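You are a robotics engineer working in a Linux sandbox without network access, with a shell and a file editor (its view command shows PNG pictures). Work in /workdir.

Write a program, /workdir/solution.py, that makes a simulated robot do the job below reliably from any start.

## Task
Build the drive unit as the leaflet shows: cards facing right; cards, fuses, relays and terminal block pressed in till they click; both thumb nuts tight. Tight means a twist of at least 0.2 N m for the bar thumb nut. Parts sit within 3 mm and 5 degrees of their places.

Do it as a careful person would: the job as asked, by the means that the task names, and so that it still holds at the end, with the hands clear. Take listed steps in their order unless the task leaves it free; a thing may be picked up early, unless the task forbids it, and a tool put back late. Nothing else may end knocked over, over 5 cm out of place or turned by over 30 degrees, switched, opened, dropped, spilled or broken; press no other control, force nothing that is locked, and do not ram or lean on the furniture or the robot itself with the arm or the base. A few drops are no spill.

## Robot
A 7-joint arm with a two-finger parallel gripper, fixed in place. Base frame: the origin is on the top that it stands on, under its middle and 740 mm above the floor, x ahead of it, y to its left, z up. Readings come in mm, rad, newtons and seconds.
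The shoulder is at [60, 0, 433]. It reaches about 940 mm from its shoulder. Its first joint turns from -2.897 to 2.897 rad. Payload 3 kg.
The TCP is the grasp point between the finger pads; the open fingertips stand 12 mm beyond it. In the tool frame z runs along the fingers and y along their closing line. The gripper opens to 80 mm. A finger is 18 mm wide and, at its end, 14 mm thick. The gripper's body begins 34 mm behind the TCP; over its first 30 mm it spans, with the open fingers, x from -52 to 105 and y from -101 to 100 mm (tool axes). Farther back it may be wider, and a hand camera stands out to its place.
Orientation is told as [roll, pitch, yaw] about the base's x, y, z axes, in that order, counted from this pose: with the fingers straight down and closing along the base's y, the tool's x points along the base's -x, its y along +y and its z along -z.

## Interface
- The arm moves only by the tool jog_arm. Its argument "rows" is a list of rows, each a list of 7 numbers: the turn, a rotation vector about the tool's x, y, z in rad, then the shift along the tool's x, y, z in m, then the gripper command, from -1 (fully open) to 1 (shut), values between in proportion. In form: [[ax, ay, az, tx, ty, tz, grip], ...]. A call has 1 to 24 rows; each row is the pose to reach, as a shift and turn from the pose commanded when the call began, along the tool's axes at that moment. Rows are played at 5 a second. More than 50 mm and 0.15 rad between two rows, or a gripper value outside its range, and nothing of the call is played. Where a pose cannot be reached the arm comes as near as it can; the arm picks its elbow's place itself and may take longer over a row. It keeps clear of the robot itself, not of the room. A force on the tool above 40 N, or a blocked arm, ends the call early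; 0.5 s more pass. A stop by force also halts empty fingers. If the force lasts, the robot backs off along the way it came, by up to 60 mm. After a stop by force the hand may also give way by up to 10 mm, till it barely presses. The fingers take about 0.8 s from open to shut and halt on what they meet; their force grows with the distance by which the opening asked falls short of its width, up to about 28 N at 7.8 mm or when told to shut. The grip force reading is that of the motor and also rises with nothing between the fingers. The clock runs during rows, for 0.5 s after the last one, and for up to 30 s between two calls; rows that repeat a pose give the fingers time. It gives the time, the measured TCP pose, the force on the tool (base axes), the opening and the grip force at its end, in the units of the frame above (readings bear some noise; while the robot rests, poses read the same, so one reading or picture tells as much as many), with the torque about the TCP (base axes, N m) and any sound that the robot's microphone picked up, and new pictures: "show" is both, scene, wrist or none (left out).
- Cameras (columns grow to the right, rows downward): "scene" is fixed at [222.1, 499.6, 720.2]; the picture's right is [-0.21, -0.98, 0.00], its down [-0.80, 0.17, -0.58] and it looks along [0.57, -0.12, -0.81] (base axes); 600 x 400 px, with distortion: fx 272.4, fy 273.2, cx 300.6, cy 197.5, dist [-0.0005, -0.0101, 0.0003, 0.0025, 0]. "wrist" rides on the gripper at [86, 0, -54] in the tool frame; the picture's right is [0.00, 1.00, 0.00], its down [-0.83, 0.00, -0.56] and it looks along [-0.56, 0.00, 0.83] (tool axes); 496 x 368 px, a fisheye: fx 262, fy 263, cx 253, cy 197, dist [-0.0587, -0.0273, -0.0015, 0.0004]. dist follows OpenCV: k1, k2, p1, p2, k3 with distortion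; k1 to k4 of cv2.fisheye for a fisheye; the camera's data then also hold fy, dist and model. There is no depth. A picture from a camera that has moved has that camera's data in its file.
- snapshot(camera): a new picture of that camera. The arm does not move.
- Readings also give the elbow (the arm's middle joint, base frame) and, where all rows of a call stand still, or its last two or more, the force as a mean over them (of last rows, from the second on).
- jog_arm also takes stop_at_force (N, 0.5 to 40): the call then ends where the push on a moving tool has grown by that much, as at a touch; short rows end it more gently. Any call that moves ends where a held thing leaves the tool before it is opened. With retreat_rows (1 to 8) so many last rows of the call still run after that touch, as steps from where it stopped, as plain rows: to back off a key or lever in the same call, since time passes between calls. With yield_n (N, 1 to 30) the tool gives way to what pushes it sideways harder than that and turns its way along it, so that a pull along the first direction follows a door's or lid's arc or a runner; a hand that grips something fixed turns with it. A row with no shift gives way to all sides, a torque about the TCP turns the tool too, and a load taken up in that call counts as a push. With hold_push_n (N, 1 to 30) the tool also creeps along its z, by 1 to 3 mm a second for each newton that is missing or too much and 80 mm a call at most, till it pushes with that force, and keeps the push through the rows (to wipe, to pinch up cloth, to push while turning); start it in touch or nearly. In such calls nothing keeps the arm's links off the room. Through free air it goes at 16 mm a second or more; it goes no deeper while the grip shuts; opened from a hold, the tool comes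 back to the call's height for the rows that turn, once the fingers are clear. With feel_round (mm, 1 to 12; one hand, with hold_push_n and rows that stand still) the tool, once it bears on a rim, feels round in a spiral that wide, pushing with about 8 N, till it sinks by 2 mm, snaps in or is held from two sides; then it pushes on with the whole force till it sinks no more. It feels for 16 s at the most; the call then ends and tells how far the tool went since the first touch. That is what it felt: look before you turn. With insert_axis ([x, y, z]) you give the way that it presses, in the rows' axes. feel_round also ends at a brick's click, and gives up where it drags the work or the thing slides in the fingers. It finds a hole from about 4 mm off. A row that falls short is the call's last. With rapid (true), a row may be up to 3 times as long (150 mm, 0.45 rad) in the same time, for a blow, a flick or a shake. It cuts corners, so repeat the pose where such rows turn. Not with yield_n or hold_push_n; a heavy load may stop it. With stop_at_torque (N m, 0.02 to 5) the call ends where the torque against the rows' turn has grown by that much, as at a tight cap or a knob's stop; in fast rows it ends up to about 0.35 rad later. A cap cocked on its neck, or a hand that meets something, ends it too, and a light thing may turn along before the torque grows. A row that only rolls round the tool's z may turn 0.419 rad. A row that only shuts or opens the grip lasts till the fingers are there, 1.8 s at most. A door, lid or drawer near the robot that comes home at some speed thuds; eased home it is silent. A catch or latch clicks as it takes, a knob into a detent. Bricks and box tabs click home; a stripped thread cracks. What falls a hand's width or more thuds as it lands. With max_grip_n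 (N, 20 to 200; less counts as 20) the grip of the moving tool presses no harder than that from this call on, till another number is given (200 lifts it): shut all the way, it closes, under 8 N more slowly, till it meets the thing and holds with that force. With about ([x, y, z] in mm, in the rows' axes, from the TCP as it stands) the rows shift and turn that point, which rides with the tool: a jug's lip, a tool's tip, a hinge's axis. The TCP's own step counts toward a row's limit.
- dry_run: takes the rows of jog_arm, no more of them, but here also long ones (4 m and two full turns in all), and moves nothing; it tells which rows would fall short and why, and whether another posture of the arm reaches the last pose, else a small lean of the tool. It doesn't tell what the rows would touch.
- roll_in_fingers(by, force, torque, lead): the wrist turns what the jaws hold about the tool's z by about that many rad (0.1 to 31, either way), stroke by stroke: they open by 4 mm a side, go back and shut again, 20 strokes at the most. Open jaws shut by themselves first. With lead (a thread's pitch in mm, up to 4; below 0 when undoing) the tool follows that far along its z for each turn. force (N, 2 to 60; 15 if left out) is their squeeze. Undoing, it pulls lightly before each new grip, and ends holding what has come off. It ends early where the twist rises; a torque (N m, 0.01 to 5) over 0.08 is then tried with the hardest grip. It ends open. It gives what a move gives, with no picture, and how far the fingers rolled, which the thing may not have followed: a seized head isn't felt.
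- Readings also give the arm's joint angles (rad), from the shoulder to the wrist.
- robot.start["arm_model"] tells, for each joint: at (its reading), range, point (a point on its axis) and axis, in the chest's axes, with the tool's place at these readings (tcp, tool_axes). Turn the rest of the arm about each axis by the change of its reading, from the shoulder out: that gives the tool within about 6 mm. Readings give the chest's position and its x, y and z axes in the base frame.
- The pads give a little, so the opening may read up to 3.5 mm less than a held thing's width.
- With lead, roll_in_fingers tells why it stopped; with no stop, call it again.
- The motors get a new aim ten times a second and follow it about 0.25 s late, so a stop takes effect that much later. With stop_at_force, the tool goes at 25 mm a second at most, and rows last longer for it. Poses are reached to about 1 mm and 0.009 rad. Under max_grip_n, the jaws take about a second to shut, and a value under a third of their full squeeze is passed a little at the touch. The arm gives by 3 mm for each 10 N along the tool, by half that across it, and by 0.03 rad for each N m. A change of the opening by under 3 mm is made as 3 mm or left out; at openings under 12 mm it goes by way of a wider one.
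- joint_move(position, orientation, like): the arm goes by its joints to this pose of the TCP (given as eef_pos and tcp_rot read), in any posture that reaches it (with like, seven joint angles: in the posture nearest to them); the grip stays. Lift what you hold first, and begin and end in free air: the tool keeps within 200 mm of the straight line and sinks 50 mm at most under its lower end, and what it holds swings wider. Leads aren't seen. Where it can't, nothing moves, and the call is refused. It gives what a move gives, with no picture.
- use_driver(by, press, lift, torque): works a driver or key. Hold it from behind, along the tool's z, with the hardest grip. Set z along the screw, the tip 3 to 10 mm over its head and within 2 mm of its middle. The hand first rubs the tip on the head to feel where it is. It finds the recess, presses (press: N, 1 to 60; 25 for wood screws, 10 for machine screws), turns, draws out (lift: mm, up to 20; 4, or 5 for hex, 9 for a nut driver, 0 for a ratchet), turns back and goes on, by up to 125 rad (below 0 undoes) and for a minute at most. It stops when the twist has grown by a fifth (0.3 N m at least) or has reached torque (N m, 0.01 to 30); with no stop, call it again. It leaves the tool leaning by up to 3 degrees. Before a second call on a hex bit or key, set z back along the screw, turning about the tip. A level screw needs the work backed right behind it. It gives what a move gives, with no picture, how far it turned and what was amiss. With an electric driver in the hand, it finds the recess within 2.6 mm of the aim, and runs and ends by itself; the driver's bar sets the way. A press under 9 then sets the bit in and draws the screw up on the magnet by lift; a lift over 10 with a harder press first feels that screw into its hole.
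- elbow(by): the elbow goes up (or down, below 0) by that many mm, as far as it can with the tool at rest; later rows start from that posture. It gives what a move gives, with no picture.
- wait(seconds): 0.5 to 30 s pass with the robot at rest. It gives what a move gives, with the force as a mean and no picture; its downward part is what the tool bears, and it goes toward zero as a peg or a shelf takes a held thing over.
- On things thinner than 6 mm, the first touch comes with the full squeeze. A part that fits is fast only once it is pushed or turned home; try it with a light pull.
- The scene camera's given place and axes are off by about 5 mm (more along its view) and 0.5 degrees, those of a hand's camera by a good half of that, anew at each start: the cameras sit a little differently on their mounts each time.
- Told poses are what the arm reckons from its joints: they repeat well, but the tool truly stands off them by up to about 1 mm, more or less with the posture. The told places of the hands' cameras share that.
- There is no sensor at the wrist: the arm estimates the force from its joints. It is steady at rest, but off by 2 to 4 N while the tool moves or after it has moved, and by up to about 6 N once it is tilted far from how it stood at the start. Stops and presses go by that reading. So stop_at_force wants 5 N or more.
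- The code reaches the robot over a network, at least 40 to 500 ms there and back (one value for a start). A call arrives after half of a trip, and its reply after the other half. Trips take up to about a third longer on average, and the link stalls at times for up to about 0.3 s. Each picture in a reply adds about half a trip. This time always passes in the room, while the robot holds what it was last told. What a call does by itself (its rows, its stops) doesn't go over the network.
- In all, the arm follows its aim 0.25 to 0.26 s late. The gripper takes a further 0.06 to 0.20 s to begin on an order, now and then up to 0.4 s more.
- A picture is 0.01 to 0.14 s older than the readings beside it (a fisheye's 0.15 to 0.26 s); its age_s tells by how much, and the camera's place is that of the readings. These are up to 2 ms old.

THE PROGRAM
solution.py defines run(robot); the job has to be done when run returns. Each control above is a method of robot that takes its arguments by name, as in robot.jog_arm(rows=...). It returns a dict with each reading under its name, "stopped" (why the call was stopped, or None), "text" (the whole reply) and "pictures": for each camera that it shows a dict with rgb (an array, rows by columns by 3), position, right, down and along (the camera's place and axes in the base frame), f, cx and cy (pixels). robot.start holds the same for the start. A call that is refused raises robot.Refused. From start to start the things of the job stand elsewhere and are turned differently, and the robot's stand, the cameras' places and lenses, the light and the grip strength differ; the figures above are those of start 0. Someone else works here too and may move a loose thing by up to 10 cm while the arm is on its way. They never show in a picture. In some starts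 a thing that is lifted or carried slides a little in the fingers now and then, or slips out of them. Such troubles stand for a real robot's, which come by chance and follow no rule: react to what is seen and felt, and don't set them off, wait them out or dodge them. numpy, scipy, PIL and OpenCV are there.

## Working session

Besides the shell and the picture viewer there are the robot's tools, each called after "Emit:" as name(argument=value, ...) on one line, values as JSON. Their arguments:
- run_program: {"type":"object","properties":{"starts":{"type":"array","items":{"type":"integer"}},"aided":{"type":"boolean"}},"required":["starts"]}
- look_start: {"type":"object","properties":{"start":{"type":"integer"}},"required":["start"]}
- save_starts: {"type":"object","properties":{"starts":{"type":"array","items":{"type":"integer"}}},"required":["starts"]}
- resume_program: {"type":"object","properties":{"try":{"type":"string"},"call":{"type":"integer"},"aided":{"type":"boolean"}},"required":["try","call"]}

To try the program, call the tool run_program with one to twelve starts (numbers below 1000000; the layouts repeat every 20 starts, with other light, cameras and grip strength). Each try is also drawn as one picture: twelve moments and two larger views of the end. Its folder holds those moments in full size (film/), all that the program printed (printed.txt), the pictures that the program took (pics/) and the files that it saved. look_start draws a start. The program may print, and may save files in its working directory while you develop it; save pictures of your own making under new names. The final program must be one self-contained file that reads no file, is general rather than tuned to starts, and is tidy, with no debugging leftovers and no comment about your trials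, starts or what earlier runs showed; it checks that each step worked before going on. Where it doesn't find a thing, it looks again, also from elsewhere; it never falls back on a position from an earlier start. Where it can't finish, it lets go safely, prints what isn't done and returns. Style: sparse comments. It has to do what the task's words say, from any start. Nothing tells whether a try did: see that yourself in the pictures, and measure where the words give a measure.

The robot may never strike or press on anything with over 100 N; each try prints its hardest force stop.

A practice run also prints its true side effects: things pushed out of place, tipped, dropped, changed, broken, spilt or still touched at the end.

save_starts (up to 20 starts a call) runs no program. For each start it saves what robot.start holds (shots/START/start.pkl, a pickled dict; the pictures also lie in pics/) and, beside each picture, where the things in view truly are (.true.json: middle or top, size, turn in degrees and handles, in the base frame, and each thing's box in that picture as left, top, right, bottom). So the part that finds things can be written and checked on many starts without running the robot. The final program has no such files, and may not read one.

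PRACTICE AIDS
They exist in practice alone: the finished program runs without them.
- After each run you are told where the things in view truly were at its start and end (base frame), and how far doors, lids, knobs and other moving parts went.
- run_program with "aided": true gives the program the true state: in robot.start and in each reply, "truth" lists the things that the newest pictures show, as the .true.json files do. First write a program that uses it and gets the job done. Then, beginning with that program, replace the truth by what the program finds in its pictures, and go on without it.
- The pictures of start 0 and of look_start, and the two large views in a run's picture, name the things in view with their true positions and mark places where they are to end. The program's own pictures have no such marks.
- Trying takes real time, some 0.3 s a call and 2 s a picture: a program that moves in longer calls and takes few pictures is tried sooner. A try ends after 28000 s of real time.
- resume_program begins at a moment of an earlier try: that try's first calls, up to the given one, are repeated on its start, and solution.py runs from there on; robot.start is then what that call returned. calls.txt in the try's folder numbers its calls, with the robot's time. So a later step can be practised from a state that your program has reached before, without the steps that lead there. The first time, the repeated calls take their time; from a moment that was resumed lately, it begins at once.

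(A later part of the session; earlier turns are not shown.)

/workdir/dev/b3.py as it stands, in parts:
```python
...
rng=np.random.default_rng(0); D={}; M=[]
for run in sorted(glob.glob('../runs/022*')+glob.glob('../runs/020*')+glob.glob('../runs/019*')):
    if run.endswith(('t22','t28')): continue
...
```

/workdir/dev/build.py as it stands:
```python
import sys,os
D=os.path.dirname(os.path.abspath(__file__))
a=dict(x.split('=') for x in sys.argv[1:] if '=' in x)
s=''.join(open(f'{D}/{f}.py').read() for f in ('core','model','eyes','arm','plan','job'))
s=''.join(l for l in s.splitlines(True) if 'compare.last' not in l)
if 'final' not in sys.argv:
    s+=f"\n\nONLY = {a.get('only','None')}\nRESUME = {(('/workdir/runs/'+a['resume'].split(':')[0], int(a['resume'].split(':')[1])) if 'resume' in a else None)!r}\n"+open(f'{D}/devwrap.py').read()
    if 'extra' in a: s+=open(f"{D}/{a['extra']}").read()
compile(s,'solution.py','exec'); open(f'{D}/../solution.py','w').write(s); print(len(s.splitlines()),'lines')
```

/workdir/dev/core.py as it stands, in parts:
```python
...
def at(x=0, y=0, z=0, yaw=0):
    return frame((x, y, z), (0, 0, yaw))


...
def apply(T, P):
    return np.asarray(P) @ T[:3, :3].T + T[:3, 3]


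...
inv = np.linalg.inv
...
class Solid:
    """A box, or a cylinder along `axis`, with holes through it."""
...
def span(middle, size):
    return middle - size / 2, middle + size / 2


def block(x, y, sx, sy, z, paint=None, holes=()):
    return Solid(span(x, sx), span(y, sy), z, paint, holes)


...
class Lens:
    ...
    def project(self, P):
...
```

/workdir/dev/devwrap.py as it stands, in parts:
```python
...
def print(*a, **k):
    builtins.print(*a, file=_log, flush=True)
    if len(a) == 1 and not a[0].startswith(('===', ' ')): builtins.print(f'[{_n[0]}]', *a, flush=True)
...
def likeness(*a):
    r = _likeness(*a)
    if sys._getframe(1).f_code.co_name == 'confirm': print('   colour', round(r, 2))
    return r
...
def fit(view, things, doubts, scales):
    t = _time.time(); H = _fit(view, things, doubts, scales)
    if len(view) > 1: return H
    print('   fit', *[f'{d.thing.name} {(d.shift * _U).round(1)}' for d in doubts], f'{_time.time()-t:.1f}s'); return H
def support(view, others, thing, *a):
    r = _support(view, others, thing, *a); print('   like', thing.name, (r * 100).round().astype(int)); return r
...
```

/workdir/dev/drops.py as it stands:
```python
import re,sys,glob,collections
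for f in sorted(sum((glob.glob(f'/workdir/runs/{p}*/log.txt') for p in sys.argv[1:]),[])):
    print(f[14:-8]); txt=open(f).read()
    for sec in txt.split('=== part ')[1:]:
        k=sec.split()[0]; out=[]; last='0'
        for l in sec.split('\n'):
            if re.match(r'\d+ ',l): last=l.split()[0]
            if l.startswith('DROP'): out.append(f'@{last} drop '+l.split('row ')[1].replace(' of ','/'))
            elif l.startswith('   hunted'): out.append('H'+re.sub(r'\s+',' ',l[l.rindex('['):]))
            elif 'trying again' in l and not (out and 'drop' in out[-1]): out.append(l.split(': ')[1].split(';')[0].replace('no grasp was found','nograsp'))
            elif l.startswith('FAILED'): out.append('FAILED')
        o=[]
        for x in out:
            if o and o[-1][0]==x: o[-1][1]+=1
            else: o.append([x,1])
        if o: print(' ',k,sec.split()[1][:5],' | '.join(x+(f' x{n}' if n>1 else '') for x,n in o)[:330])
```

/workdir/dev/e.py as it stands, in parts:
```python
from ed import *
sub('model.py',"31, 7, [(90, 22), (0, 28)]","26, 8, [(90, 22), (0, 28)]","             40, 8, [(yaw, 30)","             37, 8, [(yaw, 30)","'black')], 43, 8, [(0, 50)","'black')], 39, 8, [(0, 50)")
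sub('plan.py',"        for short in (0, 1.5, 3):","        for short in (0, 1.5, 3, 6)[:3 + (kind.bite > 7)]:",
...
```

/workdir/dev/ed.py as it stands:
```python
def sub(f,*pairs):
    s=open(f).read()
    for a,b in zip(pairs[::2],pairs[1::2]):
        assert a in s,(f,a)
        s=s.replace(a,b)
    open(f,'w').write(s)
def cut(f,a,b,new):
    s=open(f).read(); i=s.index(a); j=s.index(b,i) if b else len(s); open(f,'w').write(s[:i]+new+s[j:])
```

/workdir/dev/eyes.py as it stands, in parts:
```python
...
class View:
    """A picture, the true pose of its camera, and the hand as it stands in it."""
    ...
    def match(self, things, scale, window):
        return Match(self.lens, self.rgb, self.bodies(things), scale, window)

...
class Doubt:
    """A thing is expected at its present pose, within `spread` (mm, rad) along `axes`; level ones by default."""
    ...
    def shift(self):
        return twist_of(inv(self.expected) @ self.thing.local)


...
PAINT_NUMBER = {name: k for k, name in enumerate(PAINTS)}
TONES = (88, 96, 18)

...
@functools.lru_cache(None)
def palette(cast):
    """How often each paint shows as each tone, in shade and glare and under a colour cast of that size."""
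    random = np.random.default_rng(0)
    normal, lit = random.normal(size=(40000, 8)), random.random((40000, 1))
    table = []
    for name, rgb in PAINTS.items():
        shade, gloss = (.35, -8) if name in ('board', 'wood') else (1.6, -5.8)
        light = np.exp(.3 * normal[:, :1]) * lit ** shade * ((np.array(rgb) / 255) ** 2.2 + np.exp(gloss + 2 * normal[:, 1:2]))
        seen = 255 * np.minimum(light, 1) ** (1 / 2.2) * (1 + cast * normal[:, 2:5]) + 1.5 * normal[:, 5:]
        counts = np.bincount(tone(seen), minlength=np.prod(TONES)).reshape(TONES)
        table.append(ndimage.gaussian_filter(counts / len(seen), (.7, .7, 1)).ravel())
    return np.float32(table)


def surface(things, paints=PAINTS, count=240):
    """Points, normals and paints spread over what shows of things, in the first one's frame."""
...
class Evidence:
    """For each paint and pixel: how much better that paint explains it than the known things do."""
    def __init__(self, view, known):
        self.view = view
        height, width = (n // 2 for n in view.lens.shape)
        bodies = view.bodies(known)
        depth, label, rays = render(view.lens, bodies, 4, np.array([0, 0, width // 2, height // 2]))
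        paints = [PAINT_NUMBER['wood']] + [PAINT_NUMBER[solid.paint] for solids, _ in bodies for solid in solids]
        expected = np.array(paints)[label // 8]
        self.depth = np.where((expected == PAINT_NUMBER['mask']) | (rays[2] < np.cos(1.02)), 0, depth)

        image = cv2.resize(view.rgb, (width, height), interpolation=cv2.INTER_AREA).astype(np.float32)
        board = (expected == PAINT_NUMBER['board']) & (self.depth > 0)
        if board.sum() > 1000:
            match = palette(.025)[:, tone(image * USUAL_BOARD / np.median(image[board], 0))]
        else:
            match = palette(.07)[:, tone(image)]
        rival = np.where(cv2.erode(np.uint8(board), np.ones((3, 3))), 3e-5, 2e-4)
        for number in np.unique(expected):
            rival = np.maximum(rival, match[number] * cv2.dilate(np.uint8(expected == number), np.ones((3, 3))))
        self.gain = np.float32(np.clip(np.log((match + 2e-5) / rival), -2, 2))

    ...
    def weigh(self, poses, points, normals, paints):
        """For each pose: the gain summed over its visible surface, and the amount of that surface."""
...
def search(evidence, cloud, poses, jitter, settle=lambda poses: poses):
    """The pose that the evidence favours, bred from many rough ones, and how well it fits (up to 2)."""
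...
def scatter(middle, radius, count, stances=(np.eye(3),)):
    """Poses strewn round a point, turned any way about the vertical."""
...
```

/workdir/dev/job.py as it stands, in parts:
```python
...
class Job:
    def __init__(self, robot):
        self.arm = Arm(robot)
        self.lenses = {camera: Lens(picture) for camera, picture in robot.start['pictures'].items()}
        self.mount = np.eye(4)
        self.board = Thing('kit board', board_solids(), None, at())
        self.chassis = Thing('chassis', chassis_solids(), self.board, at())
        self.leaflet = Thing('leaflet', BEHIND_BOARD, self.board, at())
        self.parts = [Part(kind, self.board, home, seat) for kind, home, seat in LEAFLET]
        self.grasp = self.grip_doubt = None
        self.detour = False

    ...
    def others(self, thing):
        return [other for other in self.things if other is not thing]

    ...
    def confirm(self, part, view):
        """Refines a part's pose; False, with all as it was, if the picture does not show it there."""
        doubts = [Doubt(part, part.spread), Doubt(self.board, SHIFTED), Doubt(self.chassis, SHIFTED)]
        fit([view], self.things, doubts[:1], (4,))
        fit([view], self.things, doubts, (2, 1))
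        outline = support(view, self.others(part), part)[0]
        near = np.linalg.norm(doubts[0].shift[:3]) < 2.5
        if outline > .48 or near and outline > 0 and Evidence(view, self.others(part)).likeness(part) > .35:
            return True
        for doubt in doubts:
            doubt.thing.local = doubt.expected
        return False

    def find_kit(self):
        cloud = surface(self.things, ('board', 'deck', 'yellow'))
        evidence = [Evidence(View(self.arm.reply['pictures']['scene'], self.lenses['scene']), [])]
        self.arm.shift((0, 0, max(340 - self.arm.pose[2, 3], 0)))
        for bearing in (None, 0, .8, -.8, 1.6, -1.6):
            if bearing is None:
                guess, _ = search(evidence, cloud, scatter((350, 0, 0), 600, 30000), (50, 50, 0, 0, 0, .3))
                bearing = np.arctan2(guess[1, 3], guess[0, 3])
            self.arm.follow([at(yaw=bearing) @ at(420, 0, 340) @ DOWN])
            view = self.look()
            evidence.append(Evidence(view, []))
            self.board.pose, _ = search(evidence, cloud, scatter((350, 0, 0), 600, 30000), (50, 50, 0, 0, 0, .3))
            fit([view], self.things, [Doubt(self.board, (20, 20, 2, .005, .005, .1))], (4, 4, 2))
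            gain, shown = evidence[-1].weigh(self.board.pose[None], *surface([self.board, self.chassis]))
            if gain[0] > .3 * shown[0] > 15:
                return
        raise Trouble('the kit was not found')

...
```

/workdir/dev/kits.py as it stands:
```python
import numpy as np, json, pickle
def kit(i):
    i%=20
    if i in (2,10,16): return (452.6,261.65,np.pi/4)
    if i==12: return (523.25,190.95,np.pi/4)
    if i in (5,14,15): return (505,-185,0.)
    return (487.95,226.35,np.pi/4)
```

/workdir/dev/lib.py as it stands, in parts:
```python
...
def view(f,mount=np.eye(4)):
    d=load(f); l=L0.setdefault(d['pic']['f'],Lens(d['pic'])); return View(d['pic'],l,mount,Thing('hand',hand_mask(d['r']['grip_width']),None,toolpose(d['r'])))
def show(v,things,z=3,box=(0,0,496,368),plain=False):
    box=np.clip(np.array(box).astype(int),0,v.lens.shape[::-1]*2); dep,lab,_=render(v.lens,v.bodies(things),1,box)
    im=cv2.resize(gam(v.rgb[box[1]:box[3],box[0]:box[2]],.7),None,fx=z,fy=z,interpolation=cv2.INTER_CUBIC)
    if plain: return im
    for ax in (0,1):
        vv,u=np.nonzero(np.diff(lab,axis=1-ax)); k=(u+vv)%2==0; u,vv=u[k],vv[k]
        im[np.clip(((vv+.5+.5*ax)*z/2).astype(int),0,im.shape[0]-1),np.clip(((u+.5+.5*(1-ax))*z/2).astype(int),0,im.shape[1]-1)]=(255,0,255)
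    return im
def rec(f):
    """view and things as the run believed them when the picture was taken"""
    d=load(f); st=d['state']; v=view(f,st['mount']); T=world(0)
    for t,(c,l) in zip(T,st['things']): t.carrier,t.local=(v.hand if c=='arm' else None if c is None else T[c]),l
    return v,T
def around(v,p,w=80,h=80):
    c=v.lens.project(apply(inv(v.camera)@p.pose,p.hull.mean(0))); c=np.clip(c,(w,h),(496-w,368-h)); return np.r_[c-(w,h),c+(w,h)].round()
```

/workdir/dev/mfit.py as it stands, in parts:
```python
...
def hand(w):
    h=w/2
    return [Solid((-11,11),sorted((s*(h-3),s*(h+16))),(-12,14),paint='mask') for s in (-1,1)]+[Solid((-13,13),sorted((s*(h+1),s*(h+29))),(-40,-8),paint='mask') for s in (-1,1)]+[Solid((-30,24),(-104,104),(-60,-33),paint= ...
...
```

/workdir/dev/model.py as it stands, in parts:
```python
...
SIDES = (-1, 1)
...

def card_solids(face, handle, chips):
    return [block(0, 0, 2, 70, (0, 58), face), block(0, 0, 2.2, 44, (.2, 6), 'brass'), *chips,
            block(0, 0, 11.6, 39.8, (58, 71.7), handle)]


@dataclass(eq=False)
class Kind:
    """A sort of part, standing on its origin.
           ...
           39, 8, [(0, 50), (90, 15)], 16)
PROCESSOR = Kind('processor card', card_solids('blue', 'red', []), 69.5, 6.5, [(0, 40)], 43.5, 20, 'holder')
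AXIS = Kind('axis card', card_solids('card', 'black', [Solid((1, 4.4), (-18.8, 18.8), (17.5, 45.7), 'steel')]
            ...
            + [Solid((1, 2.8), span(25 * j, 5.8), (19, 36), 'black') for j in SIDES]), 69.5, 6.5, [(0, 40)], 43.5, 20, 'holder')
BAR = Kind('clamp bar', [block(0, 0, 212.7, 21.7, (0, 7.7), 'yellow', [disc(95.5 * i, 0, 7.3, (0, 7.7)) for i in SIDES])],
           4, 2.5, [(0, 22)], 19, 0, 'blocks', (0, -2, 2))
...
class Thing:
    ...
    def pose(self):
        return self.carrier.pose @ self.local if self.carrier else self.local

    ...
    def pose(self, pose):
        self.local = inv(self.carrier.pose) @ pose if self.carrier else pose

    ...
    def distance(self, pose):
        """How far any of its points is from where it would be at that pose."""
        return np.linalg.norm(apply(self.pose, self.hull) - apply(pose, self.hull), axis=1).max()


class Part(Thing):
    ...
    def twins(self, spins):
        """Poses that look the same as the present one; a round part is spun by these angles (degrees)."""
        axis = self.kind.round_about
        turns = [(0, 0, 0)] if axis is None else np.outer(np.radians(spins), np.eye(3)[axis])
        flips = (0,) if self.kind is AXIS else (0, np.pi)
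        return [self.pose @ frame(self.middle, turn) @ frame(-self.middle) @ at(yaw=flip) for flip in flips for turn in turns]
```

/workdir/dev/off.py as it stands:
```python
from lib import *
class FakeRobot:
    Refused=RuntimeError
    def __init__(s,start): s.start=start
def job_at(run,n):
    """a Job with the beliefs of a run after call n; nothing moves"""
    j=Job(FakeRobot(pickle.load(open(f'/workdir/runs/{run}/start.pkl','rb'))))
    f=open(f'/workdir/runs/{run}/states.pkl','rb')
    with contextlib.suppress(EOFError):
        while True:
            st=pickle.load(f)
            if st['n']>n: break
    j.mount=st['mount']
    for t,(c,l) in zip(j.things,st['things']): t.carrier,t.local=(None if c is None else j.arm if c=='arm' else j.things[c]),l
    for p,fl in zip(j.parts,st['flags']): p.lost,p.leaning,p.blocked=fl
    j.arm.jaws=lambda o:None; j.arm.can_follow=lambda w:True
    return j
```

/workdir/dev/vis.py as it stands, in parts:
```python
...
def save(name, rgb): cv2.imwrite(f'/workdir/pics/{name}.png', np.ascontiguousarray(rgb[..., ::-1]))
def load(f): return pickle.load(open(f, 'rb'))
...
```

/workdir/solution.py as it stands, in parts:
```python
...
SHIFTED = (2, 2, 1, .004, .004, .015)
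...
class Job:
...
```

```bash
cd /workdir/dev && export OMP_NUM_THREADS=1 OPENBLAS_NUM_THREADS=1 && cat > b7.py <<'E'
"""confirm statistics: present parts at pick looks; absent parts in later looks"""
from lib import *
import glob
from multiprocessing import Pool
def stat(v,T,p):
    doubts=[Doubt(p,p.spread),Doubt(T[0],SHIFTED),Doubt(T[1],SHIFTED)]; O=[t for t in T if t is not p]
    fit([v],T,doubts[:1],(4,)); fit([v],T,doubts,(2,1))
    return support(v,O,p)[0],np.linalg.norm(doubts[0].shift[:3]),Evidence(v,O).likeness(p)
def one(f):
    v,T=rec(f); out=[]; tcp=v.hand.pose[:3,3]
    p=min([p for p in T[2:] if p.carrier is T[0]],key=lambda p:np.linalg.norm((p.centre-tcp)[:2])); out.append((p.name,1,f,*stat(v,T,p)))
    v,T=rec(f); gone=[p for p in T[2:] if p.carrier is T[1] and np.linalg.norm((apply(T[0].pose@p.home,p.middle)-tcp)[:2])<75]
    if gone and tcp[2]>70:
        p=gone[-1]; p.carrier,p.local=T[0],p.home; out.append((p.name,0,f,*stat(v,T,p)))
    return out
fs=[f for f in sorted(glob.glob('../runs/022*/v*.pkl')+glob.glob('../runs/020_start[89]/v*.pkl')) if load(f)['who'][-2]=='pick']
with Pool(2) as P: R=sum(P.map(one,fs),[])
pickle.dump(R,open('b7.pkl','wb'))
for name in dict.fromkeys(r[0] for r in R):
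    for pos in (1,0):
        x=np.array([r[3:] for r in R if r[0]==name and r[1]==pos])
        if len(x): print(name,pos,len(x),'outline',np.percentile(x[:,0],(0,5,50,100)),'shift',np.percentile(x[:,1],(50,95,100)),'like',np.percentile(x[:,2],(0,5,50,100)))
E
time python3 b7.py
cat > b8.py <<'E'
"""find_kit on recorded starts"""
from off import *
import glob
for run in sorted(glob.glob('../runs/02[02]*')+glob.glob('../runs/019*')):
    st=pickle.load(open(run+'/start.pkl','rb')); j=Job(FakeRobot(st)); fs=sorted(glob.glob(run+'/v*.pkl')); true=rec(fs[2])[1][0].pose
    cloud=surface(j.things,('board','deck','yellow')); e=[Evidence(View(st['pictures']['scene'],j.lenses['scene']),[])]
    g,q=search(e,cloud,scatter((350,0,0),600,30000),(50,50,0,0,0,.3)); v=view(fs[0]); e.append(Evidence(v,[]))
    j.board.pose,q2=search(e,cloud,scatter((350,0,0),600,30000),(50,50,0,0,0,.3)); a=j.board.distance(true)
    fit([v],j.things,[Doubt(j.board,(20,20,2,.005,.005,.1))],(4,4,2)); gain,shown=e[-1].weigh(j.board.pose[None],*surface([j.board,j.chassis]))
    print(run[8:].replace('_start',':'),round(np.linalg.norm((g-true)[:2,3])),round(a),round(j.board.distance(true)),(gain/shown).round(2),end=' | ')
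E
time python3 b8.py
```

```text
fuse 1 40 outline [0.02 0.11 0.26 0.51] shift [0.17 0.59 0.68] like [0.63 0.75 1.06 1.38]
fuse 0 21 outline [-1.11 -0.94 -0.11  0.05] shift [1.95 5.51 6.16] like [-1.96 -1.95 -1.7  -1.46]
relay 1 39 outline [0.29 0.69 0.73 0.81] shift [0.59 1.14 7.54] like [-1.21  1.46  1.72  1.83]
relay 0 27 outline [0.01 0.01 0.11 0.23] shift [5.66 7.72 8.95] like [-2. -2. -2. -2.]
terminal block 1 18 outline [0.6  0.63 0.71 0.74] shift [0.23 0.32 0.38] like [0.93 1.22 1.64 1.82]
terminal block 0 17 outline [0.01 0.01 0.07 0.23] shift [1.55 5.19 5.25] like [-2. -2. -2. -2.]
capacitor 1 18 outline [0.62 0.63 0.69 0.73] shift [0.44 0.64 0.71] like [1.33 1.42 1.48 1.62]
capacitor 0 26 outline [-0.13 -0.05  0.04  0.21] shift [3.47 8.84 9.69] like [-2.   -2.   -2.   -1.85]
fan 1 18 outline [0.72 0.75 0.8  0.83] shift [0.51 0.89 0.92] like [1.56 1.61 1.79 2.  ]
fan 0 1 outline [0.06 0.06 0.06 0.06] shift [1.38 1.38 1.38] like [-2. -2. -2. -2.]
processor card 1 18 outline [0.64 0.64 0.72 0.76] shift [0.38 1.23 1.25] like [0.51 0.53 0.77 1.4 ]
processor card 0 18 outline [-0.51 -0.32  0.09  0.29] shift [2.03 2.94 4.06] like [-2.   -2.   -1.99 -1.89]
axis card 1 90 outline [0.56 0.59 0.67 0.77] shift [0.45 0.86 1.33] like [0.9  1.08 1.44 1.67]
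axis card 0 54 outline [-0.39 -0.21  0.05  0.21] shift [2.91 4.9  6.14] like [-2.   -2.   -1.89 -1.69]
clamp bar 1 18 outline [0.63 0.65 0.7  0.75] shift [0.36 1.07 1.73] like [0.   0.02 0.99 1.65]
thumb nut 1 71 outline [0.01 0.61 0.7  0.79] shift [0.54 2.13 4.48] like [-2.    0.79  1.74  1.94]
thumb nut 0 9 outline [0.   0.01 0.01 0.07] shift [1.24 2.94 3.77] like [-2. -2. -2. -2.]
019:1 9 16 0 [0.78] | 019:11 532 10 0 [0.68] | 019:12 14 22 0 [0.69] | 
real	3m25.744s
user	6m40.439s
sys	0m5.532s
Traceback (most recent call last):
  File "/workdir/dev/b8.py", line 5, in <module>
    st=pickle.load(open(run+'/start.pkl','rb')); j=Job(FakeRobot(st)); fs=sorted(glob.glob(run+'/v*.pkl')); true=rec(fs[2])[1][0].pose
                                                                                                                     ~~^^^
IndexError: list index out of range

real	0m8.455s
user	0m7.984s
sys	0m0.460s
```

```bash
cd /workdir/dev && export OMP_NUM_THREADS=1 OPENBLAS_NUM_THREADS=1 && python3 - <<'E'
from ed import *
sub('job.py',"near and outline > 0 and Evidence(view, self.others(part)).likeness(part) > .35","near and Evidence(view, self.others(part)).likeness(part) > .3")
sub('b8.py',"fs=sorted(glob.glob(run+'/v*.pkl')); true","fs=sorted(glob.glob(run+'/v*.pkl'))\n    if len(fs)<3: continue\n    true")
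E
python3 b8.py; ls ../shots | wc -l; grep -c "find_kit" ../runs/022*/log.txt | tr '\n' ' '
```

```text
019:1 9 16 0 [0.78] | 019:11 532 10 0 [0.68] | 019:12 14 22 0 [0.69] | 019:14 13 14 0 [0.85] | 019:17 6 10 0 [0.52] | 019:5 11 14 0 [0.63] | 019:6 722 10 0 [0.73] | 019:7 14 10 0 [0.67] | 019:9 24 23 0 [0.52] | 020:0 10 32 0 [0.59] | 020:13 11 8 0 [0.49] | 020:18 16 53 0 [0.71] | 020:19 10 12 0 [0.8] | 020:8 8 66 0 [0.6] | 020:9 24 21 0 [0.45] | 022:21 8 31 0 [0.31] | 022:22 72 11 0 [0.88] | 022:23 17 20 0 [0.73] | 022:25 6 6 0 [0.49] | 022:27 56 19 0 [0.76] | 022:28 7 36 0 [0.69] | 022:32 18 37 0 [0.65] | 022:34 3 12 0 [0.71] | 20
../runs/022_start21/log.txt:2 ../runs/022_start22/log.txt:2 ../runs/022_start23/log.txt:2 ../runs/022_start25/log.txt:2 ../runs/022_start27/log.txt:2 ../runs/022_start28/log.txt:2 ../runs/022_start32/log.txt:2 ../runs/022_start34/log.txt:2 
```

```bash
cd /workdir/dev && export OMP_NUM_THREADS=1 OPENBLAS_NUM_THREADS=1 && python3 - <<'E'
from ed import *
sub('eyes.py',"def palette(cast):","def palette(cast, exposure):",'in shade and glare and under a colour cast of that size.','in shade and glare, with colour cast and exposure that uncertain.',"np.exp(.3 * normal[:, :1])","np.exp(exposure * normal[:, :1])","palette(.025)","palette(.025, .3)","palette(.07)","palette(*ROUGH)","TONES = (88","ROUGH = (.05, .6)\nTONES = (88")
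E
cat > b8.py <<'E'
"""find_kit on recorded starts"""
from off import *
import glob,lib,sys
from multiprocessing import Pool
def one(run):
    st=pickle.load(open(run+'/start.pkl','rb')); j=Job(FakeRobot(st)); fs=sorted(glob.glob(run+'/v*.pkl'))
    true=rec(fs[2])[1][0].pose
    cloud=surface(j.things,('board','deck','yellow')); e=[Evidence(View(st['pictures']['scene'],j.lenses['scene']),[])]
    g,q=search(e,cloud,scatter((350,0,0),600,30000),(50,50,0,0,0,.3)); v=view(fs[0]); e.append(Evidence(v,[]))
    j.board.pose,q2=search(e,cloud,scatter((350,0,0),600,30000),(50,50,0,0,0,.3)); a=j.board.distance(true)
    fit([v],j.things,[Doubt(j.board,(20,20,2,.005,.005,.1))],(4,4,2)); gain,shown=e[-1].weigh(j.board.pose[None],*surface([j.board,j.chassis]))
    d=j.board.distance(true); s=support(v,j.others(j.chassis),j.chassis)[0]
    j.board.pose=true@at(0,-24,0,np.pi); fit([v],j.things,[Doubt(j.board,(20,20,2,.005,.005,.1))],(4,4,2)); s2=support(v,j.others(j.chassis),j.chassis)[0]
    return np.linalg.norm((g-true)[:2,3]),a,d,(gain/shown)[0],s,s2
runs=[r for r in sorted(glob.glob('../runs/02[012]*')+glob.glob('../runs/019*')) if len(glob.glob(r+'/v*.pkl'))>3]
for lib.ROUGH in eval(sys.argv[1]):
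    with Pool(2) as P: R=np.array(P.map(one,runs))
    print(lib.ROUGH,len(R),'scene',np.sort(R[:,0])[-4:].round(),'both',np.sort(R[:,1])[-3:].round(),'fit',R[:,2].max().round(1),'q',np.sort(R[:,3])[:3],'support',np.sort(R[:,4])[:3],'wrong',R[:,5].max().round(2))
E
time python3 b8.py "[(.05,.6),(.035,.6),(.07,.8)]"
```

```text
(0.05, 0.6) 27 scene [ 24.  72. 334. 721.] both [56. 62. 63.] fit 0.3 q [0.31 0.37 0.46] support [0.69 0.7  0.7 ] wrong 0.39
(0.035, 0.6) 27 scene [334. 485. 740. 754.] both [  63.   64. 1213.] fit 1170.9 q [0.23 0.26 0.43] support [0.18 0.69 0.7 ] wrong 0.39
(0.07, 0.8) 27 scene [ 23.  23.  71. 722.] both [44. 48. 62.] fit 0.4 q [0.33 0.47 0.47] support [0.69 0.7  0.7 ] wrong 0.39
real	3m40.462s
user	6m13.899s
sys	0m19.986s
```

```bash
cd /workdir/dev && export OMP_NUM_THREADS=1 OPENBLAS_NUM_THREADS=1 && python3 - <<'E'
from ed import *
sub('eyes.py',"palette(*ROUGH)","palette(.07, .8)","ROUGH = (.05, .6)\n","")
cut('job.py',"            gain, shown = evidence[-1].weigh(self.board","                return\n","""            ahead = apply(inv(view.camera), self.chassis.pose[:3, 3])
            if ahead[2] > .7 * np.linalg.norm(ahead) and support(view, self.others(self.chassis), self.chassis)[0] > .55:
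""")
E
cat > q30.py <<'E'
from lib import *
import glob
ims=[]
for f in ('022_start21','022_start25'):
    for g in sorted(glob.glob(f'../runs/{f}/v*.pkl')):
        d=load(g)
        if d['who'][-2]=='align':
            v,T=rec(g)
            if T[9].carrier is v.hand: ims.append(show(v,T,3,around(v,T[9],80,80),True)); break
for g in sorted(glob.glob('../runs/021_start12/v*.pkl')):
    d=load(g)
    if 'hunt' in d['who'] and int(g[-8:-4])>827:
        v,T=rec(g); t=[t for t in d['r']['truth'] if t['name']=='processor card']
        if t:
            c=np.clip(v.lens.project(apply(inv(v.camera),t[0]['centre'])),80,(416,288)).round(); ims.append(show(v,T,3,np.r_[c-80,c+80],True)); break
save('q8',np.hstack(ims))
E
python3 q30.py
```

```text
(no output)
```

View /workdir/pics/q8.png

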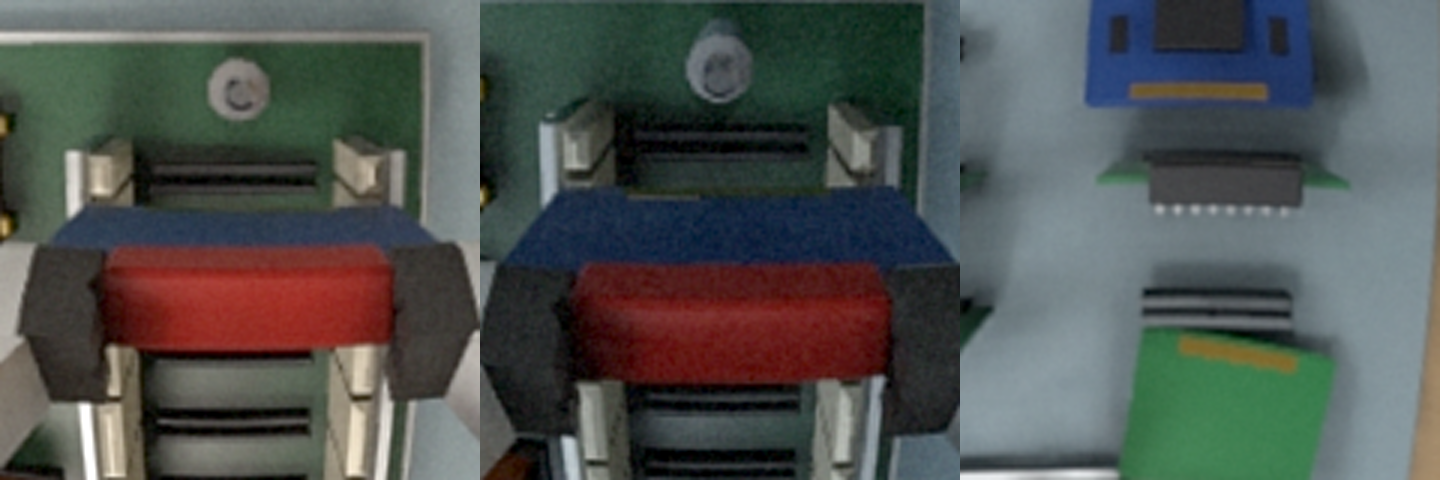

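```bash
cd /workdir/dev && export OMP_NUM_THREADS=1 OPENBLAS_NUM_THREADS=1 && python3 - <<'E'
from ed import *
cut('model.py',"def card_solids","@dataclass",'''def card_solids(face, handle, middle):
    chips = [Solid((1, 2.8), span(25 * j, 5.8), (19, 36), 'black') for j in SIDES]
    return [block(0, 0, 2, 70, (0, 58), face), block(0, 0, 2.2, 44, (.2, 6), 'brass'), *middle, *chips,
            block(0, 0, 11.6, 39.8, (58, 71.7), handle)]


''')
cut('model.py',"PROCESSOR = Kind","BAR = Kind",'''HEAT_SINK = [Solid((1, 4.4), (-18.8, 18.8), (17.5, 45.7), 'steel'),
             *[Solid((4.4, 12.1), span(5.16 * k - 18.05, 1.5), (17.5, 45.7), 'steel') for k in range(8)]]
PROCESSOR = Kind('processor card', card_solids('blue', 'red', [Solid((1, 4), (-13.8, 13.8), (18, 45.6), 'black')]),
                 69.5, 6.5, [(0, 40)], 43.5, 20, 'holder')
AXIS = Kind('axis card', card_solids('card', 'black', HEAT_SINK), 69.5, 6.5, [(0, 40)], 43.5, 20, 'holder')
''')
sub('model.py',"(0,) if self.kind is AXIS else","(0,) if self.kind.rest == 'holder' else")
sub('drops.py',"elif 'trying again' in l and not","elif re.match(r'[a-z ]+: ',l) and not")
E
tail -2 x4.py; python3 - <<'E'
s=open('/workdir/dev/x3.py').read()
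open('/workdir/dev/x4.py','w').write("\nWHICH=[0,2,3,5,6,10,14]; MODE=lambda r:int(r.integers(1,4))\n"+s)
E
python3 build.py "only=[0,2,3,5,6,10,14]" extra=x4.py
```

```text
    _run2(robot)
WHICH = [0,1,2,3,4,5,6,7,8,10,12,13,14,15]; MODE = lambda r: int(r.integers(1, 5))
1617 lines
```

Emit:
run_program(starts=[40,42,45], aided=true)

```text
start 40: the program ran to its end; ended at 941 s after 477 calls; force stops 0; side effects: none; picture: runs/023_start40/film.png
truly, at the start (base frame, mm): smoothing capacitor middle [571.0, 434.0, 32.0], turned 45.0 degrees; cooling fan middle [624.0, 487.0, 33.0], turned 45.0 degrees; card clamp bar middle [576.0, 139.0, 20.0], turned 45.0 degrees; cartridge fuse middle [705.0, 292.0, 21.0], turned 45.0 degrees; cartridge fuse middle [751.0, 338.0, 21.0], turned 45.0 degrees; brake relay middle [659.0, 331.0, 26.0], turned 45.0 degrees; brake relay middle [701.0, 373.0, 26.0], turned 45.0 degrees; terminal block middle [627.0, 391.0, 20.0], turned 45.0 degrees; processor card middle [225.0, 45.0, 44.0], turned 45.0 degrees; axis driver card middle [264.0, 84.0, 44.0], turned 45.0 degrees; axis driver card middle [301.0, 121.0, 44.0], turned 45.0 degrees; axis driver card middle [308.0, -34.0, 44.0], turned 45.0 degrees; axis driver card middle [345.0, 3.0, 44.0], turned 45.0 degrees; axis driver card middle [382.0, 40.0, 44.0], turned 45.0 degrees; bar thumb nut middle [744.0, 416.0, 16.0], turned 45.0 degrees; bar thumb nut middle [698.0, 462.0, 16.0], turned 45.0 degrees
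truly, at the end (base frame, mm): smoothing capacitor middle [525.0, 319.0, 43.0], turned 44.0 degrees; cooling fan middle [559.0, 339.0, 44.0], turned 45.0 degrees; card clamp bar middle [576.0, 139.0, 20.0], turned 45.0 degrees; cartridge fuse middle [453.0, 113.0, 28.0], turned 45.0 degrees; cartridge fuse middle [751.0, 338.0, 21.0], turned 45.0 degrees; brake relay middle [535.0, 195.0, 37.0], turned 45.0 degrees; brake relay middle [566.0, 226.0, 37.0], turned 45.0 degrees; terminal block middle [627.0, 391.0, 20.0], turned 45.0 degrees; processor card middle [225.0, 45.0, 44.0], turned 45.0 degrees; axis driver card middle [264.0, 84.0, 44.0], turned 45.0 degrees; axis driver card middle [460.0, 224.0, 55.0], turned 45.0 degrees; axis driver card middle [309.0, -34.0, 44.0], turned 45.0 degrees; axis driver card middle [345.0, 3.0, 44.0], turned 45.0 degrees; axis driver card middle [382.0, 40.0, 44.0], turned 45.0 degrees; bar thumb nut middle [380.0, 145.0, 108.0], turned 38.0 degrees; bar thumb nut middle [698.0, 462.0, 16.0], turned 45.0 degrees
[22] DROP 0 fuse at row 1 of 16
[22] fuse: it slipped out of the fingers
[99] DROP 2 relay at row 1 of 11
[99] relay: it slipped out of the fingers
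[149] DROP 3 relay at row 3 of 12
[149] relay: it slipped out of the fingers
[198] DROP 5 capacitor at row 1 of 9
[198] capacitor: it slipped out of the fingers
[254] DROP 6 fan at row 2 of 11
[254] fan: it slipped out of the fingers
[308] DROP 10 axis card at row 3 of 12
[308] axis card: it slipped out of the fingers
[363] DROP 14 thumb nut at row 1 of 12
[363] thumb nut: it slipped out of the fingers
[477] The drive unit is built.
[477] END real 1241s cpu 155s

start 42: the program ran to its end; ended at 1113 s after 549 calls; force stops 0; side effects: none; picture: runs/023_start42/film.png
truly, at the start (base frame, mm): smoothing capacitor middle [535.0, 469.0, 32.0], turned 45.0 degrees; cooling fan middle [588.0, 522.0, 33.0], turned 45.0 degrees; card clamp bar middle [540.0, 174.0, 20.0], turned 45.0 degrees; cartridge fuse middle [670.0, 328.0, 21.0], turned 45.0 degrees; cartridge fuse middle [716.0, 373.0, 21.0], turned 45.0 degrees; brake relay middle [624.0, 366.0, 26.0], turned 45.0 degrees; brake relay middle [666.0, 409.0, 26.0], turned 45.0 degrees; terminal block middle [592.0, 427.0, 20.0], turned 45.0 degrees; processor card middle [189.0, 81.0, 44.0], turned 45.0 degrees; axis driver card middle [229.0, 120.0, 44.0], turned 45.0 degrees; axis driver card middle [265.0, 157.0, 44.0], turned 45.0 degrees; axis driver card middle [273.0, 2.0, 44.0], turned 45.0 degrees; axis driver card middle [310.0, 38.0, 44.0], turned 45.0 degrees; axis driver card middle [347.0, 75.0, 44.0], turned 45.0 degrees; bar thumb nut middle [708.0, 451.0, 16.0], turned 45.0 degrees; bar thumb nut middle [662.0, 497.0, 16.0], turned 45.0 degrees
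truly, at the end (base frame, mm): smoothing capacitor middle [489.0, 355.0, 43.0], turned 46.0 degrees; cooling fan middle [523.0, 375.0, 44.0], turned 45.0 degrees; card clamp bar middle [540.0, 174.0, 20.0], turned 45.0 degrees; cartridge fuse middle [417.0, 148.0, 28.0], turned 45.0 degrees; cartridge fuse middle [716.0, 373.0, 21.0], turned 45.0 degrees; brake relay middle [500.0, 230.0, 37.0], turned 45.0 degrees; brake relay middle [531.0, 261.0, 37.0], turned 45.0 degrees; terminal block middle [592.0, 426.0, 20.0], turned 45.0 degrees; processor card middle [190.0, 81.0, 44.0], turned 45.0 degrees; axis driver card middle [229.0, 120.0, 44.0], turned 45.0 degrees; axis driver card middle [273.0, 149.0, 44.0], turned 45.0 degrees; axis driver card middle [273.0, 2.0, 44.0], turned 45.0 degrees; axis driver card middle [310.0, 38.0, 44.0], turned 45.0 degrees; axis driver card middle [347.0, 75.0, 44.0], turned 45.0 degrees; bar thumb nut middle [345.0, 180.0, 108.0], turned 38.0 degrees; bar thumb nut middle [663.0, 497.0, 16.0], turned 45.0 degrees
[26] DROP 0 fuse at row 1 of 16
[26] fuse: it slipped out of the fingers
[104] DROP 2 relay at row 1 of 11
[104] relay: it slipped out of the fingers
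[154] DROP 3 relay at row 1 of 12
[154] relay: it slipped out of the fingers
[208] DROP 5 capacitor at row 3 of 9
[208] capacitor: it slipped out of the fingers
[265] DROP 6 fan at row 1 of 11
[265] fan: it slipped out of the fingers
[319] DROP 10 axis card at row 1 of 12
[319] axis card: it slipped out of the fingers
[353] axis card: it was not found
[391] axis card: it was not found
[395] FAILED 10
[431] axis card: it was not found
[464] axis card: it was not found
[468] FAILED 10
[479] DROP 14 thumb nut at row 3 of 12
[479] thumb nut: it slipped out of the fingers
[549] The drive unit is built.
[549] END real 1422s cpu 329s

start 45: the program ran to its end; ended at 1012 s after 469 calls; force stops 0; side effects: none; picture: runs/023_start45/film.png
truly, at the start (base frame, mm): smoothing capacitor middle [710.0, -97.0, 32.0], turned 0.0 degrees; cooling fan middle [785.0, -97.0, 33.0], turned 0.0 degrees; card clamp bar middle [505.0, -309.0, 20.0], turned 0.0 degrees; cartridge fuse middle [705.0, -292.0, 21.0], turned 0.0 degrees; cartridge fuse middle [770.0, -292.0, 21.0], turned 0.0 degrees; brake relay middle [700.0, -232.0, 26.0], turned 0.0 degrees; brake relay middle [760.0, -232.0, 26.0], turned 0.0 degrees; terminal block middle [720.0, -167.0, 20.0], turned 0.0 degrees; processor card middle [191.0, -127.0, 44.0], turned 0.0 degrees; axis driver card middle [246.0, -127.0, 44.0], turned 0.0 degrees; axis driver card middle [298.0, -127.0, 44.0], turned 0.0 degrees; axis driver card middle [194.0, -242.0, 44.0], turned 0.0 degrees; axis driver card middle [246.0, -242.0, 44.0], turned 0.0 degrees; axis driver card middle [298.0, -242.0, 44.0], turned 0.0 degrees; bar thumb nut middle [820.0, -232.0, 16.0], turned 0.0 degrees; bar thumb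 nut middle [820.0, -167.0, 16.0], turned 0.0 degrees
truly, at the end (base frame, mm): smoothing capacitor middle [597.0, -146.0, 43.0], turned 0.0 degrees; cooling fan middle [634.0, -156.0, 44.0], turned 0.0 degrees; card clamp bar middle [505.0, -309.0, 20.0], turned 0.0 degrees; cartridge fuse middle [660.0, -270.0, 13.0], turned 8.0 degrees; cartridge fuse middle [770.0, -293.0, 21.0], turned 0.0 degrees; brake relay middle [701.0, -212.0, 22.0], turned -107.0 degrees; brake relay middle [561.0, -242.0, 37.0], turned 0.0 degrees; terminal block middle [720.0, -168.0, 20.0], turned 0.0 degrees; processor card middle [191.0, -127.0, 44.0], turned 0.0 degrees; axis driver card middle [246.0, -127.0, 44.0], turned 0.0 degrees; axis driver card middle [342.0, -132.0, 19.0], turned -11.0 degrees; axis driver card middle [194.0, -242.0, 44.0], turned 0.0 degrees; axis driver card middle [246.0, -242.0, 44.0], turned 0.0 degrees; axis driver card middle [298.0, -242.0, 44.0], turned 0.0 degrees; bar thumb nut middle [372.0, -168.0, 108.0], turned -10.0 degrees; bar thumb nut middle [820.0, -168.0, 16.0], turned 0.0 degrees
[22] DROP 0 fuse at row 2 of 16
[22] fuse: it slipped out of the fingers
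[34] fuse: there is no way to take it
[45] fuse: there is no way to take it
[49] FAILED 0
[60] DROP 2 relay at row 3 of 11
[60] relay: it slipped out of the fingers
[72] relay: there is no way to take it
[83] relay: there is no way to take it
[86] FAILED 2
[97] DROP 3 relay at row 1 of 12
[97] relay: it slipped out of the fingers
[147] DROP 5 capacitor at row 2 of 9
[147] capacitor: it slipped out of the fingers
[203] DROP 6 fan at row 3 of 11
[203] fan: it slipped out of the fingers
[258] DROP 10 axis card at row 3 of 12
[258] axis card: it slipped out of the fingers
[270] axis card: there is no way to take it
[281] axis card: there is no way to take it
[285] FAILED 10
[294] fuse: there is no way to take it
[305] fuse: there is no way to take it
[308] FAILED 0
[317] relay: there is no way to take it
[328] relay: there is no way to take it
[331] FAILED 2
[340] axis card: there is no way to take it
[351] axis card: there is no way to take it
[355] FAILED 10
[366] DROP 14 thumb nut at row 2 of 12
[366] thumb nut: it slipped out of the fingers
[469] The drive unit is built.
[469] END real 1264s cpu 246s
```

```bash
cd /workdir/runs && python3 ../dev/drops.py 023 | cut -c1-220; grep -h "   hunted" 023*/log.txt | cut -c1-210 | awk 'NR<=20'; awk '/=== part 10/,/not found/' 023_start42/log.txt | grep -E "   hunt|truth" | cut -c1-200 | head -24
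```

```text
023_start40
  0 fuse @22 drop 1/16 | H[ 193.01 -106.41 15.97 -0. 0. 0.08]
  2 relay @99 drop 1/11 | H[194.59 -45.95 8.04 -0. 0. 0. ]
  3 relay @149 drop 3/12 | H[219.51 -47.29 7.97 0. -0. 0.04]
  5 capac @198 drop 1/9 | H[204.54 89.39 8.33 0. 0. 0.02]
  6 fan @254 drop 2/11 | H[265.15 84.2 8.33 0. 0. 0. ]
  10 axis @308 drop 3/12 | H[-162.99 30.39 8.91 0.03 0.28 -0.26]
  14 thumb @363 drop 1/12 | H[315.84 -46.88 8.13 0. 0. 0.09]
023_start42
  0 fuse @26 drop 1/16 | H[ 192.54 -106.64 15.97 -0. 0. 0.06]
  2 relay @104 drop 1/11 | H[204.42 -35.48 7.88 0. -0. 0.03]
  3 relay @154 drop 1/12 | H[254.9 -47.16 7.86 0. -0. 0.01]
  5 capac @208 drop 3/9 | H[174.97 75.21 8.15 0. 0. 0. ]
  6 fan @265 drop 1/11 | H[280.39 88.25 8.08 0. 0. -0. ]
  10 axis @319 drop 1/12 | H[-209.7 227.05 8.63 0.01 0.05 -0.01] | H[-211.24 48.37 8.44 0.01 0.05 -0. ] | it was not found | H[-221.25 254.48 9.18 0.01 0.05 -0.06] | H[-219.1 -281.24 17.91 -0.96 1.09 1.37] | H[-19.62 253
  10 axis H[-202.57 219.68 8.66 0.04 0.05 0. ] | H[-220.86 -215.44 4.74 0.04 0.01 -1.59] | H[-28.05 212.63 8.86 0.03 0.04 0.09] | it was not found | H[-11.74 -26.15 11.6 -0.02 -0.11 -1.48] | H[-211.47 48.41 8.42 0.01 0.0
  14 thumb @479 drop 3/12 | H[292.26 -27.17 8. 0. 0. 0.26]
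023_start45
  0 fuse @22 drop 2/16 | H[155.26 -83.94 8.22 -0. -0. 0.14] | there is no way to take it | H[155.3 -84.23 7.93 -0. -0. 0.14] | there is no way to take it | FAILED
  2 relay @60 drop 3/11 | H[179.75 -22.12 22.46 1.34 0.99 0.98] | there is no way to take it | H[179.87 -22.1 22. 1.34 0.99 0.99] | there is no way to take it | FAILED
  3 relay @97 drop 1/12 | H[256.43 -47.58 7.86 0. 0. -0. ]
  5 capac @147 drop 2/9 | H[201.99 86.68 8.65 0. -0. 0.01]
  6 fan @203 drop 3/11 | H[248.36 70.09 8.54 0. 0. 0. ]
  10 axis @258 drop 3/12 | H[-197.93 59.56 18.87 0.12 1.48 -0.16] | there is no way to take it | H[-197.44 59.48 16.37 0.09 1.45 -0.2 ] | there is no way to take it | FAILED
  0 fuse H[155.37 -84.32 8.42 0. -0.01 0.14] | there is no way to take it | H[155.61 -84.5 7.71 0. -0.01 0.14] | there is no way to take it | FAILED
  2 relay H[179.97 -21.91 22.52 1.34 0.99 0.99] | there is no way to take it | H[180.03 -21.99 22.07 1.34 0.99 0.99] | there is no way to take it | FAILED
  10 axis H[-198.15 59.77 18.4 0.12 1.46 -0.16] | there is no way to take it | H[-197.64 58.75 19.54 0.12 1.48 -0.17] | there is no way to take it | FAILED
  14 thumb @366 drop 2/12 | H[314.34 -48.08 8.49 0. -0. 0.16]
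   hunted [0.18 0.21 0.21 0.21 0.21 0.21 0.16 0.14 0.21] [ 0.58  1.31  1.32  1.35  1.34  1.35  0.27 -0.03  1.35] 1 False [ 193.01 -106.41   15.97   -0.      0.      0.08]
   hunted [0.71 0.71 0.71 0.71 0.43 0.55 0.42 0.47 0.69] [ 1.19  1.19  1.18  1.18  0.22  0.35 -0.04  0.16 -0.26] 0 False [194.59 -45.95   8.04  -0.     0.     0.  ]
   hunted [0.13 0.68 0.68 0.67 0.55 0.55 0.41 0.48 0.65] [-2.01  1.25  1.24  1.23  0.41  0.41 -0.06  0.19 -0.17] 1 False [219.51 -47.29   7.97   0.    -0.     0.04]
   hunted [0.76 0.76 0.76 0.76 0.29 0.3  0.3  0.3  0.5 ] [ 0.98  0.98  0.88  0.95 -0.74  0.14  0.31  0.06 -0.25] 0 False [204.54  89.39   8.33   0.     0.     0.02]
   hunted [0.2  0.47 0.47 0.47 0.47 0.47 0.03 0.05 0.47] [-0.53  1.51  1.46  1.46  1.47  1.59  0.86 -0.22  1.58] 1 False [265.15  84.2    8.33   0.     0.     0.  ]
   hunted [0.18 0.41 0.41 0.21 0.23 0.17 0.27 0.08] [ 0.15  0.74  0.75 -0.18 -0.43 -0.1  -0.21 -0.35] 1 False [-162.99   30.39    8.91    0.03    0.28   -0.26]
   hunted [0.72 0.72 0.72 0.71 0.43 0.43 0.43 0.43 0.48] [1.59 1.59 1.54 1.58 1.56 1.6  1.59 1.62 1.51] 0 False [315.84 -46.88   8.13   0.     0.     0.09]
   hunted [0.24 0.27 0.28 0.29 0.28 0.29 0.12 0.11 0.29] [0.28 1.25 1.24 1.17 1.24 1.2  0.31 0.21 1.2 ] 1 False [ 192.54 -106.64   15.97   -0.      0.      0.06]
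   hunted [0.7  0.7  0.7  0.7  0.56 0.56 0.45 0.47 0.67] [ 1.17  1.18  1.1   1.15  0.32  0.33  0.22  0.32 -0.26] 1 False [204.42 -35.48   7.88   0.    -0.     0.03]
   hunted [0.75 0.75 0.75 0.75 0.58 0.58 0.46 0.47 0.7 ] [ 1.04  1.03  1.02  0.98  0.25  0.24  0.09  0.13 -0.2 ] 0 False [254.9  -47.16   7.86   0.    -0.     0.01]
   hunted [0.24 0.72 0.72 0.72 0.29 0.28 0.27 0.2  0.54] [-2.04  1.2   1.26  1.2  -0.81  0.17  0.16 -0.5   0.19] 1 False [174.97  75.21   8.15   0.     0.     0.  ]
   hunted [0.62 0.62 0.62 0.62 0.62 0.62 0.17 0.18 0.62] [1.41 1.41 1.41 1.44 1.33 1.49 0.82 0.15 1.42] 1 False [280.39  88.25   8.08   0.     0.    -0.  ]
   hunted [0.25 0.04 0.   0.   0.   0.   0.   0.06] [-1.06 -0.2   0.    0.    0.    0.    0.   -0.16] 0 True [-209.7   227.05    8.63    0.01    0.05   -0.01]
   hunted [0.49 0.54 0.36 0.36 0.36 0.13 0.18 0.2 ] [ 0.06 -0.07  0.41  0.41 -0.52 -0.26 -0.46 -0.27] 1 True [-211.24   48.37    8.44    0.01    0.05   -0.  ]
   hunted [0.28 0.02 0.   0.   0.   0.   0.   0.  ] [-0.95 -0.47  0.    0.    0.    0.    0.    0.  ] 0 True [-221.25  254.48    9.18    0.01    0.05   -0.06]
   hunted [0.17 0.14 0.14] [-1.09 -0.95 -0.66] 0 True [-219.1  -281.24   17.91   -0.96    1.09    1.37]
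   hunted [0.29 0.   0.   0.   0.   0.   0.   0.  ] [-1.23  0.    0.    0.    0.    0.    0.    0.  ] 0 True [-19.62 253.5    9.13  -0.01   0.03   0.06]
   hunted [0.31 0.05 0.   0.   0.   0.   0.   0.05] [-0.58 -0.15  0.    0.    0.    0.    0.   -0.13] 0 True [-202.57  219.68    8.66    0.04    0.05    0.  ]
   hunted [0.21 0.11 0.06 0.22] [-0.62 -0.7  -1.13 -0.99] 0 True [-220.86 -215.44    4.74    0.04    0.01   -1.59]
   hunted [0.23 0.02 0.   0.   0.   0.   0.05 0.02] [-1.03 -0.36  0.    0.    0.    0.   -0.89 -0.15] 0 True [-28.05 212.63   8.86   0.03   0.04   0.09]
   truth [('axis driver card', [273.0, 149.0, 44.0], 45.0, 3)]
   truth [('axis driver card', [273.0, 149.0, 44.0], 45.0, 3)]
   truth [('axis driver card', [273.0, 149.0, 44.0], 45.0, 3)]
   truth [('axis driver card', [273.0, 149.0, 44.0], 45.0, 3)]
   hunt 0.9431164 [-195.33  244.14  263.2    -2.74    1.53    0.  ]
   truth [('axis driver card', [273.0, 149.0, 44.0], 45.0, 3)]
   truth [('axis driver card', [273.0, 149.0, 44.0], 45.0, 3)]
   hunted [0.25 0.04 0.   0.   0.   0.   0.   0.06] [-1.06 -0.2   0.    0.    0.    0.    0.   -0.16] 0 True [-209.7   227.05    8.63    0.01    0.05   -0.01]
   truth [('axis driver card', [273.0, 149.0, 44.0], 45.0, 3)]
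   hunt 0.6121539 [-365.29   73.2     1.85   -0.      0.     -1.84]
   truth [('axis driver card', [273.0, 149.0, 44.0], 45.0, 3)]
   hunt 0.29214874 [-209.88   48.36    9.82   -0.      0.01   -3.14]
   truth [('axis driver card', [273.0, 149.0, 44.0], 45.0, 3)]
   truth [('axis driver card', [273.0, 149.0, 44.0], 45.0, 3)]
   hunted [0.49 0.54 0.36 0.36 0.36 0.13 0.18 0.2 ] [ 0.06 -0.07  0.41  0.41 -0.52 -0.26 -0.46 -0.27] 1 True [-211.24   48.37    8.44    0.01    0.05   -0.  ]
   truth [('axis driver card', [273.0, 149.0, 44.0], 45.0, 3)]
   hunt 0.17462316 [-19.15 233.27 243.36  -3.03   0.82   0.  ]
   truth [('axis driver card', [273.0, 149.0, 44.0], 45.0, 3)]
   hunt 0.19840965 [-150.83  290.96  237.96    1.66   -0.84    1.66]
   truth [('axis driver card', [273.0, 149.0, 44.0], 45.0, 3)]
   hunt 0.73613197 [-198.14  243.9   263.51   -2.28    2.15    0.  ]
   truth [('axis driver card', [273.0, 149.0, 44.0], 45.0, 3)]
   truth [('axis driver card', [273.0, 149.0, 44.0], 45.0, 3)]
   hunted [0.31 0.05 0.   0.   0.   0.   0.   0.05] [-0.58 -0.15  0.    0.    0.    0.    0.   -0.13] 0 True [-202.57  219.68    8.66    0.04    0.05    0.  ]
```

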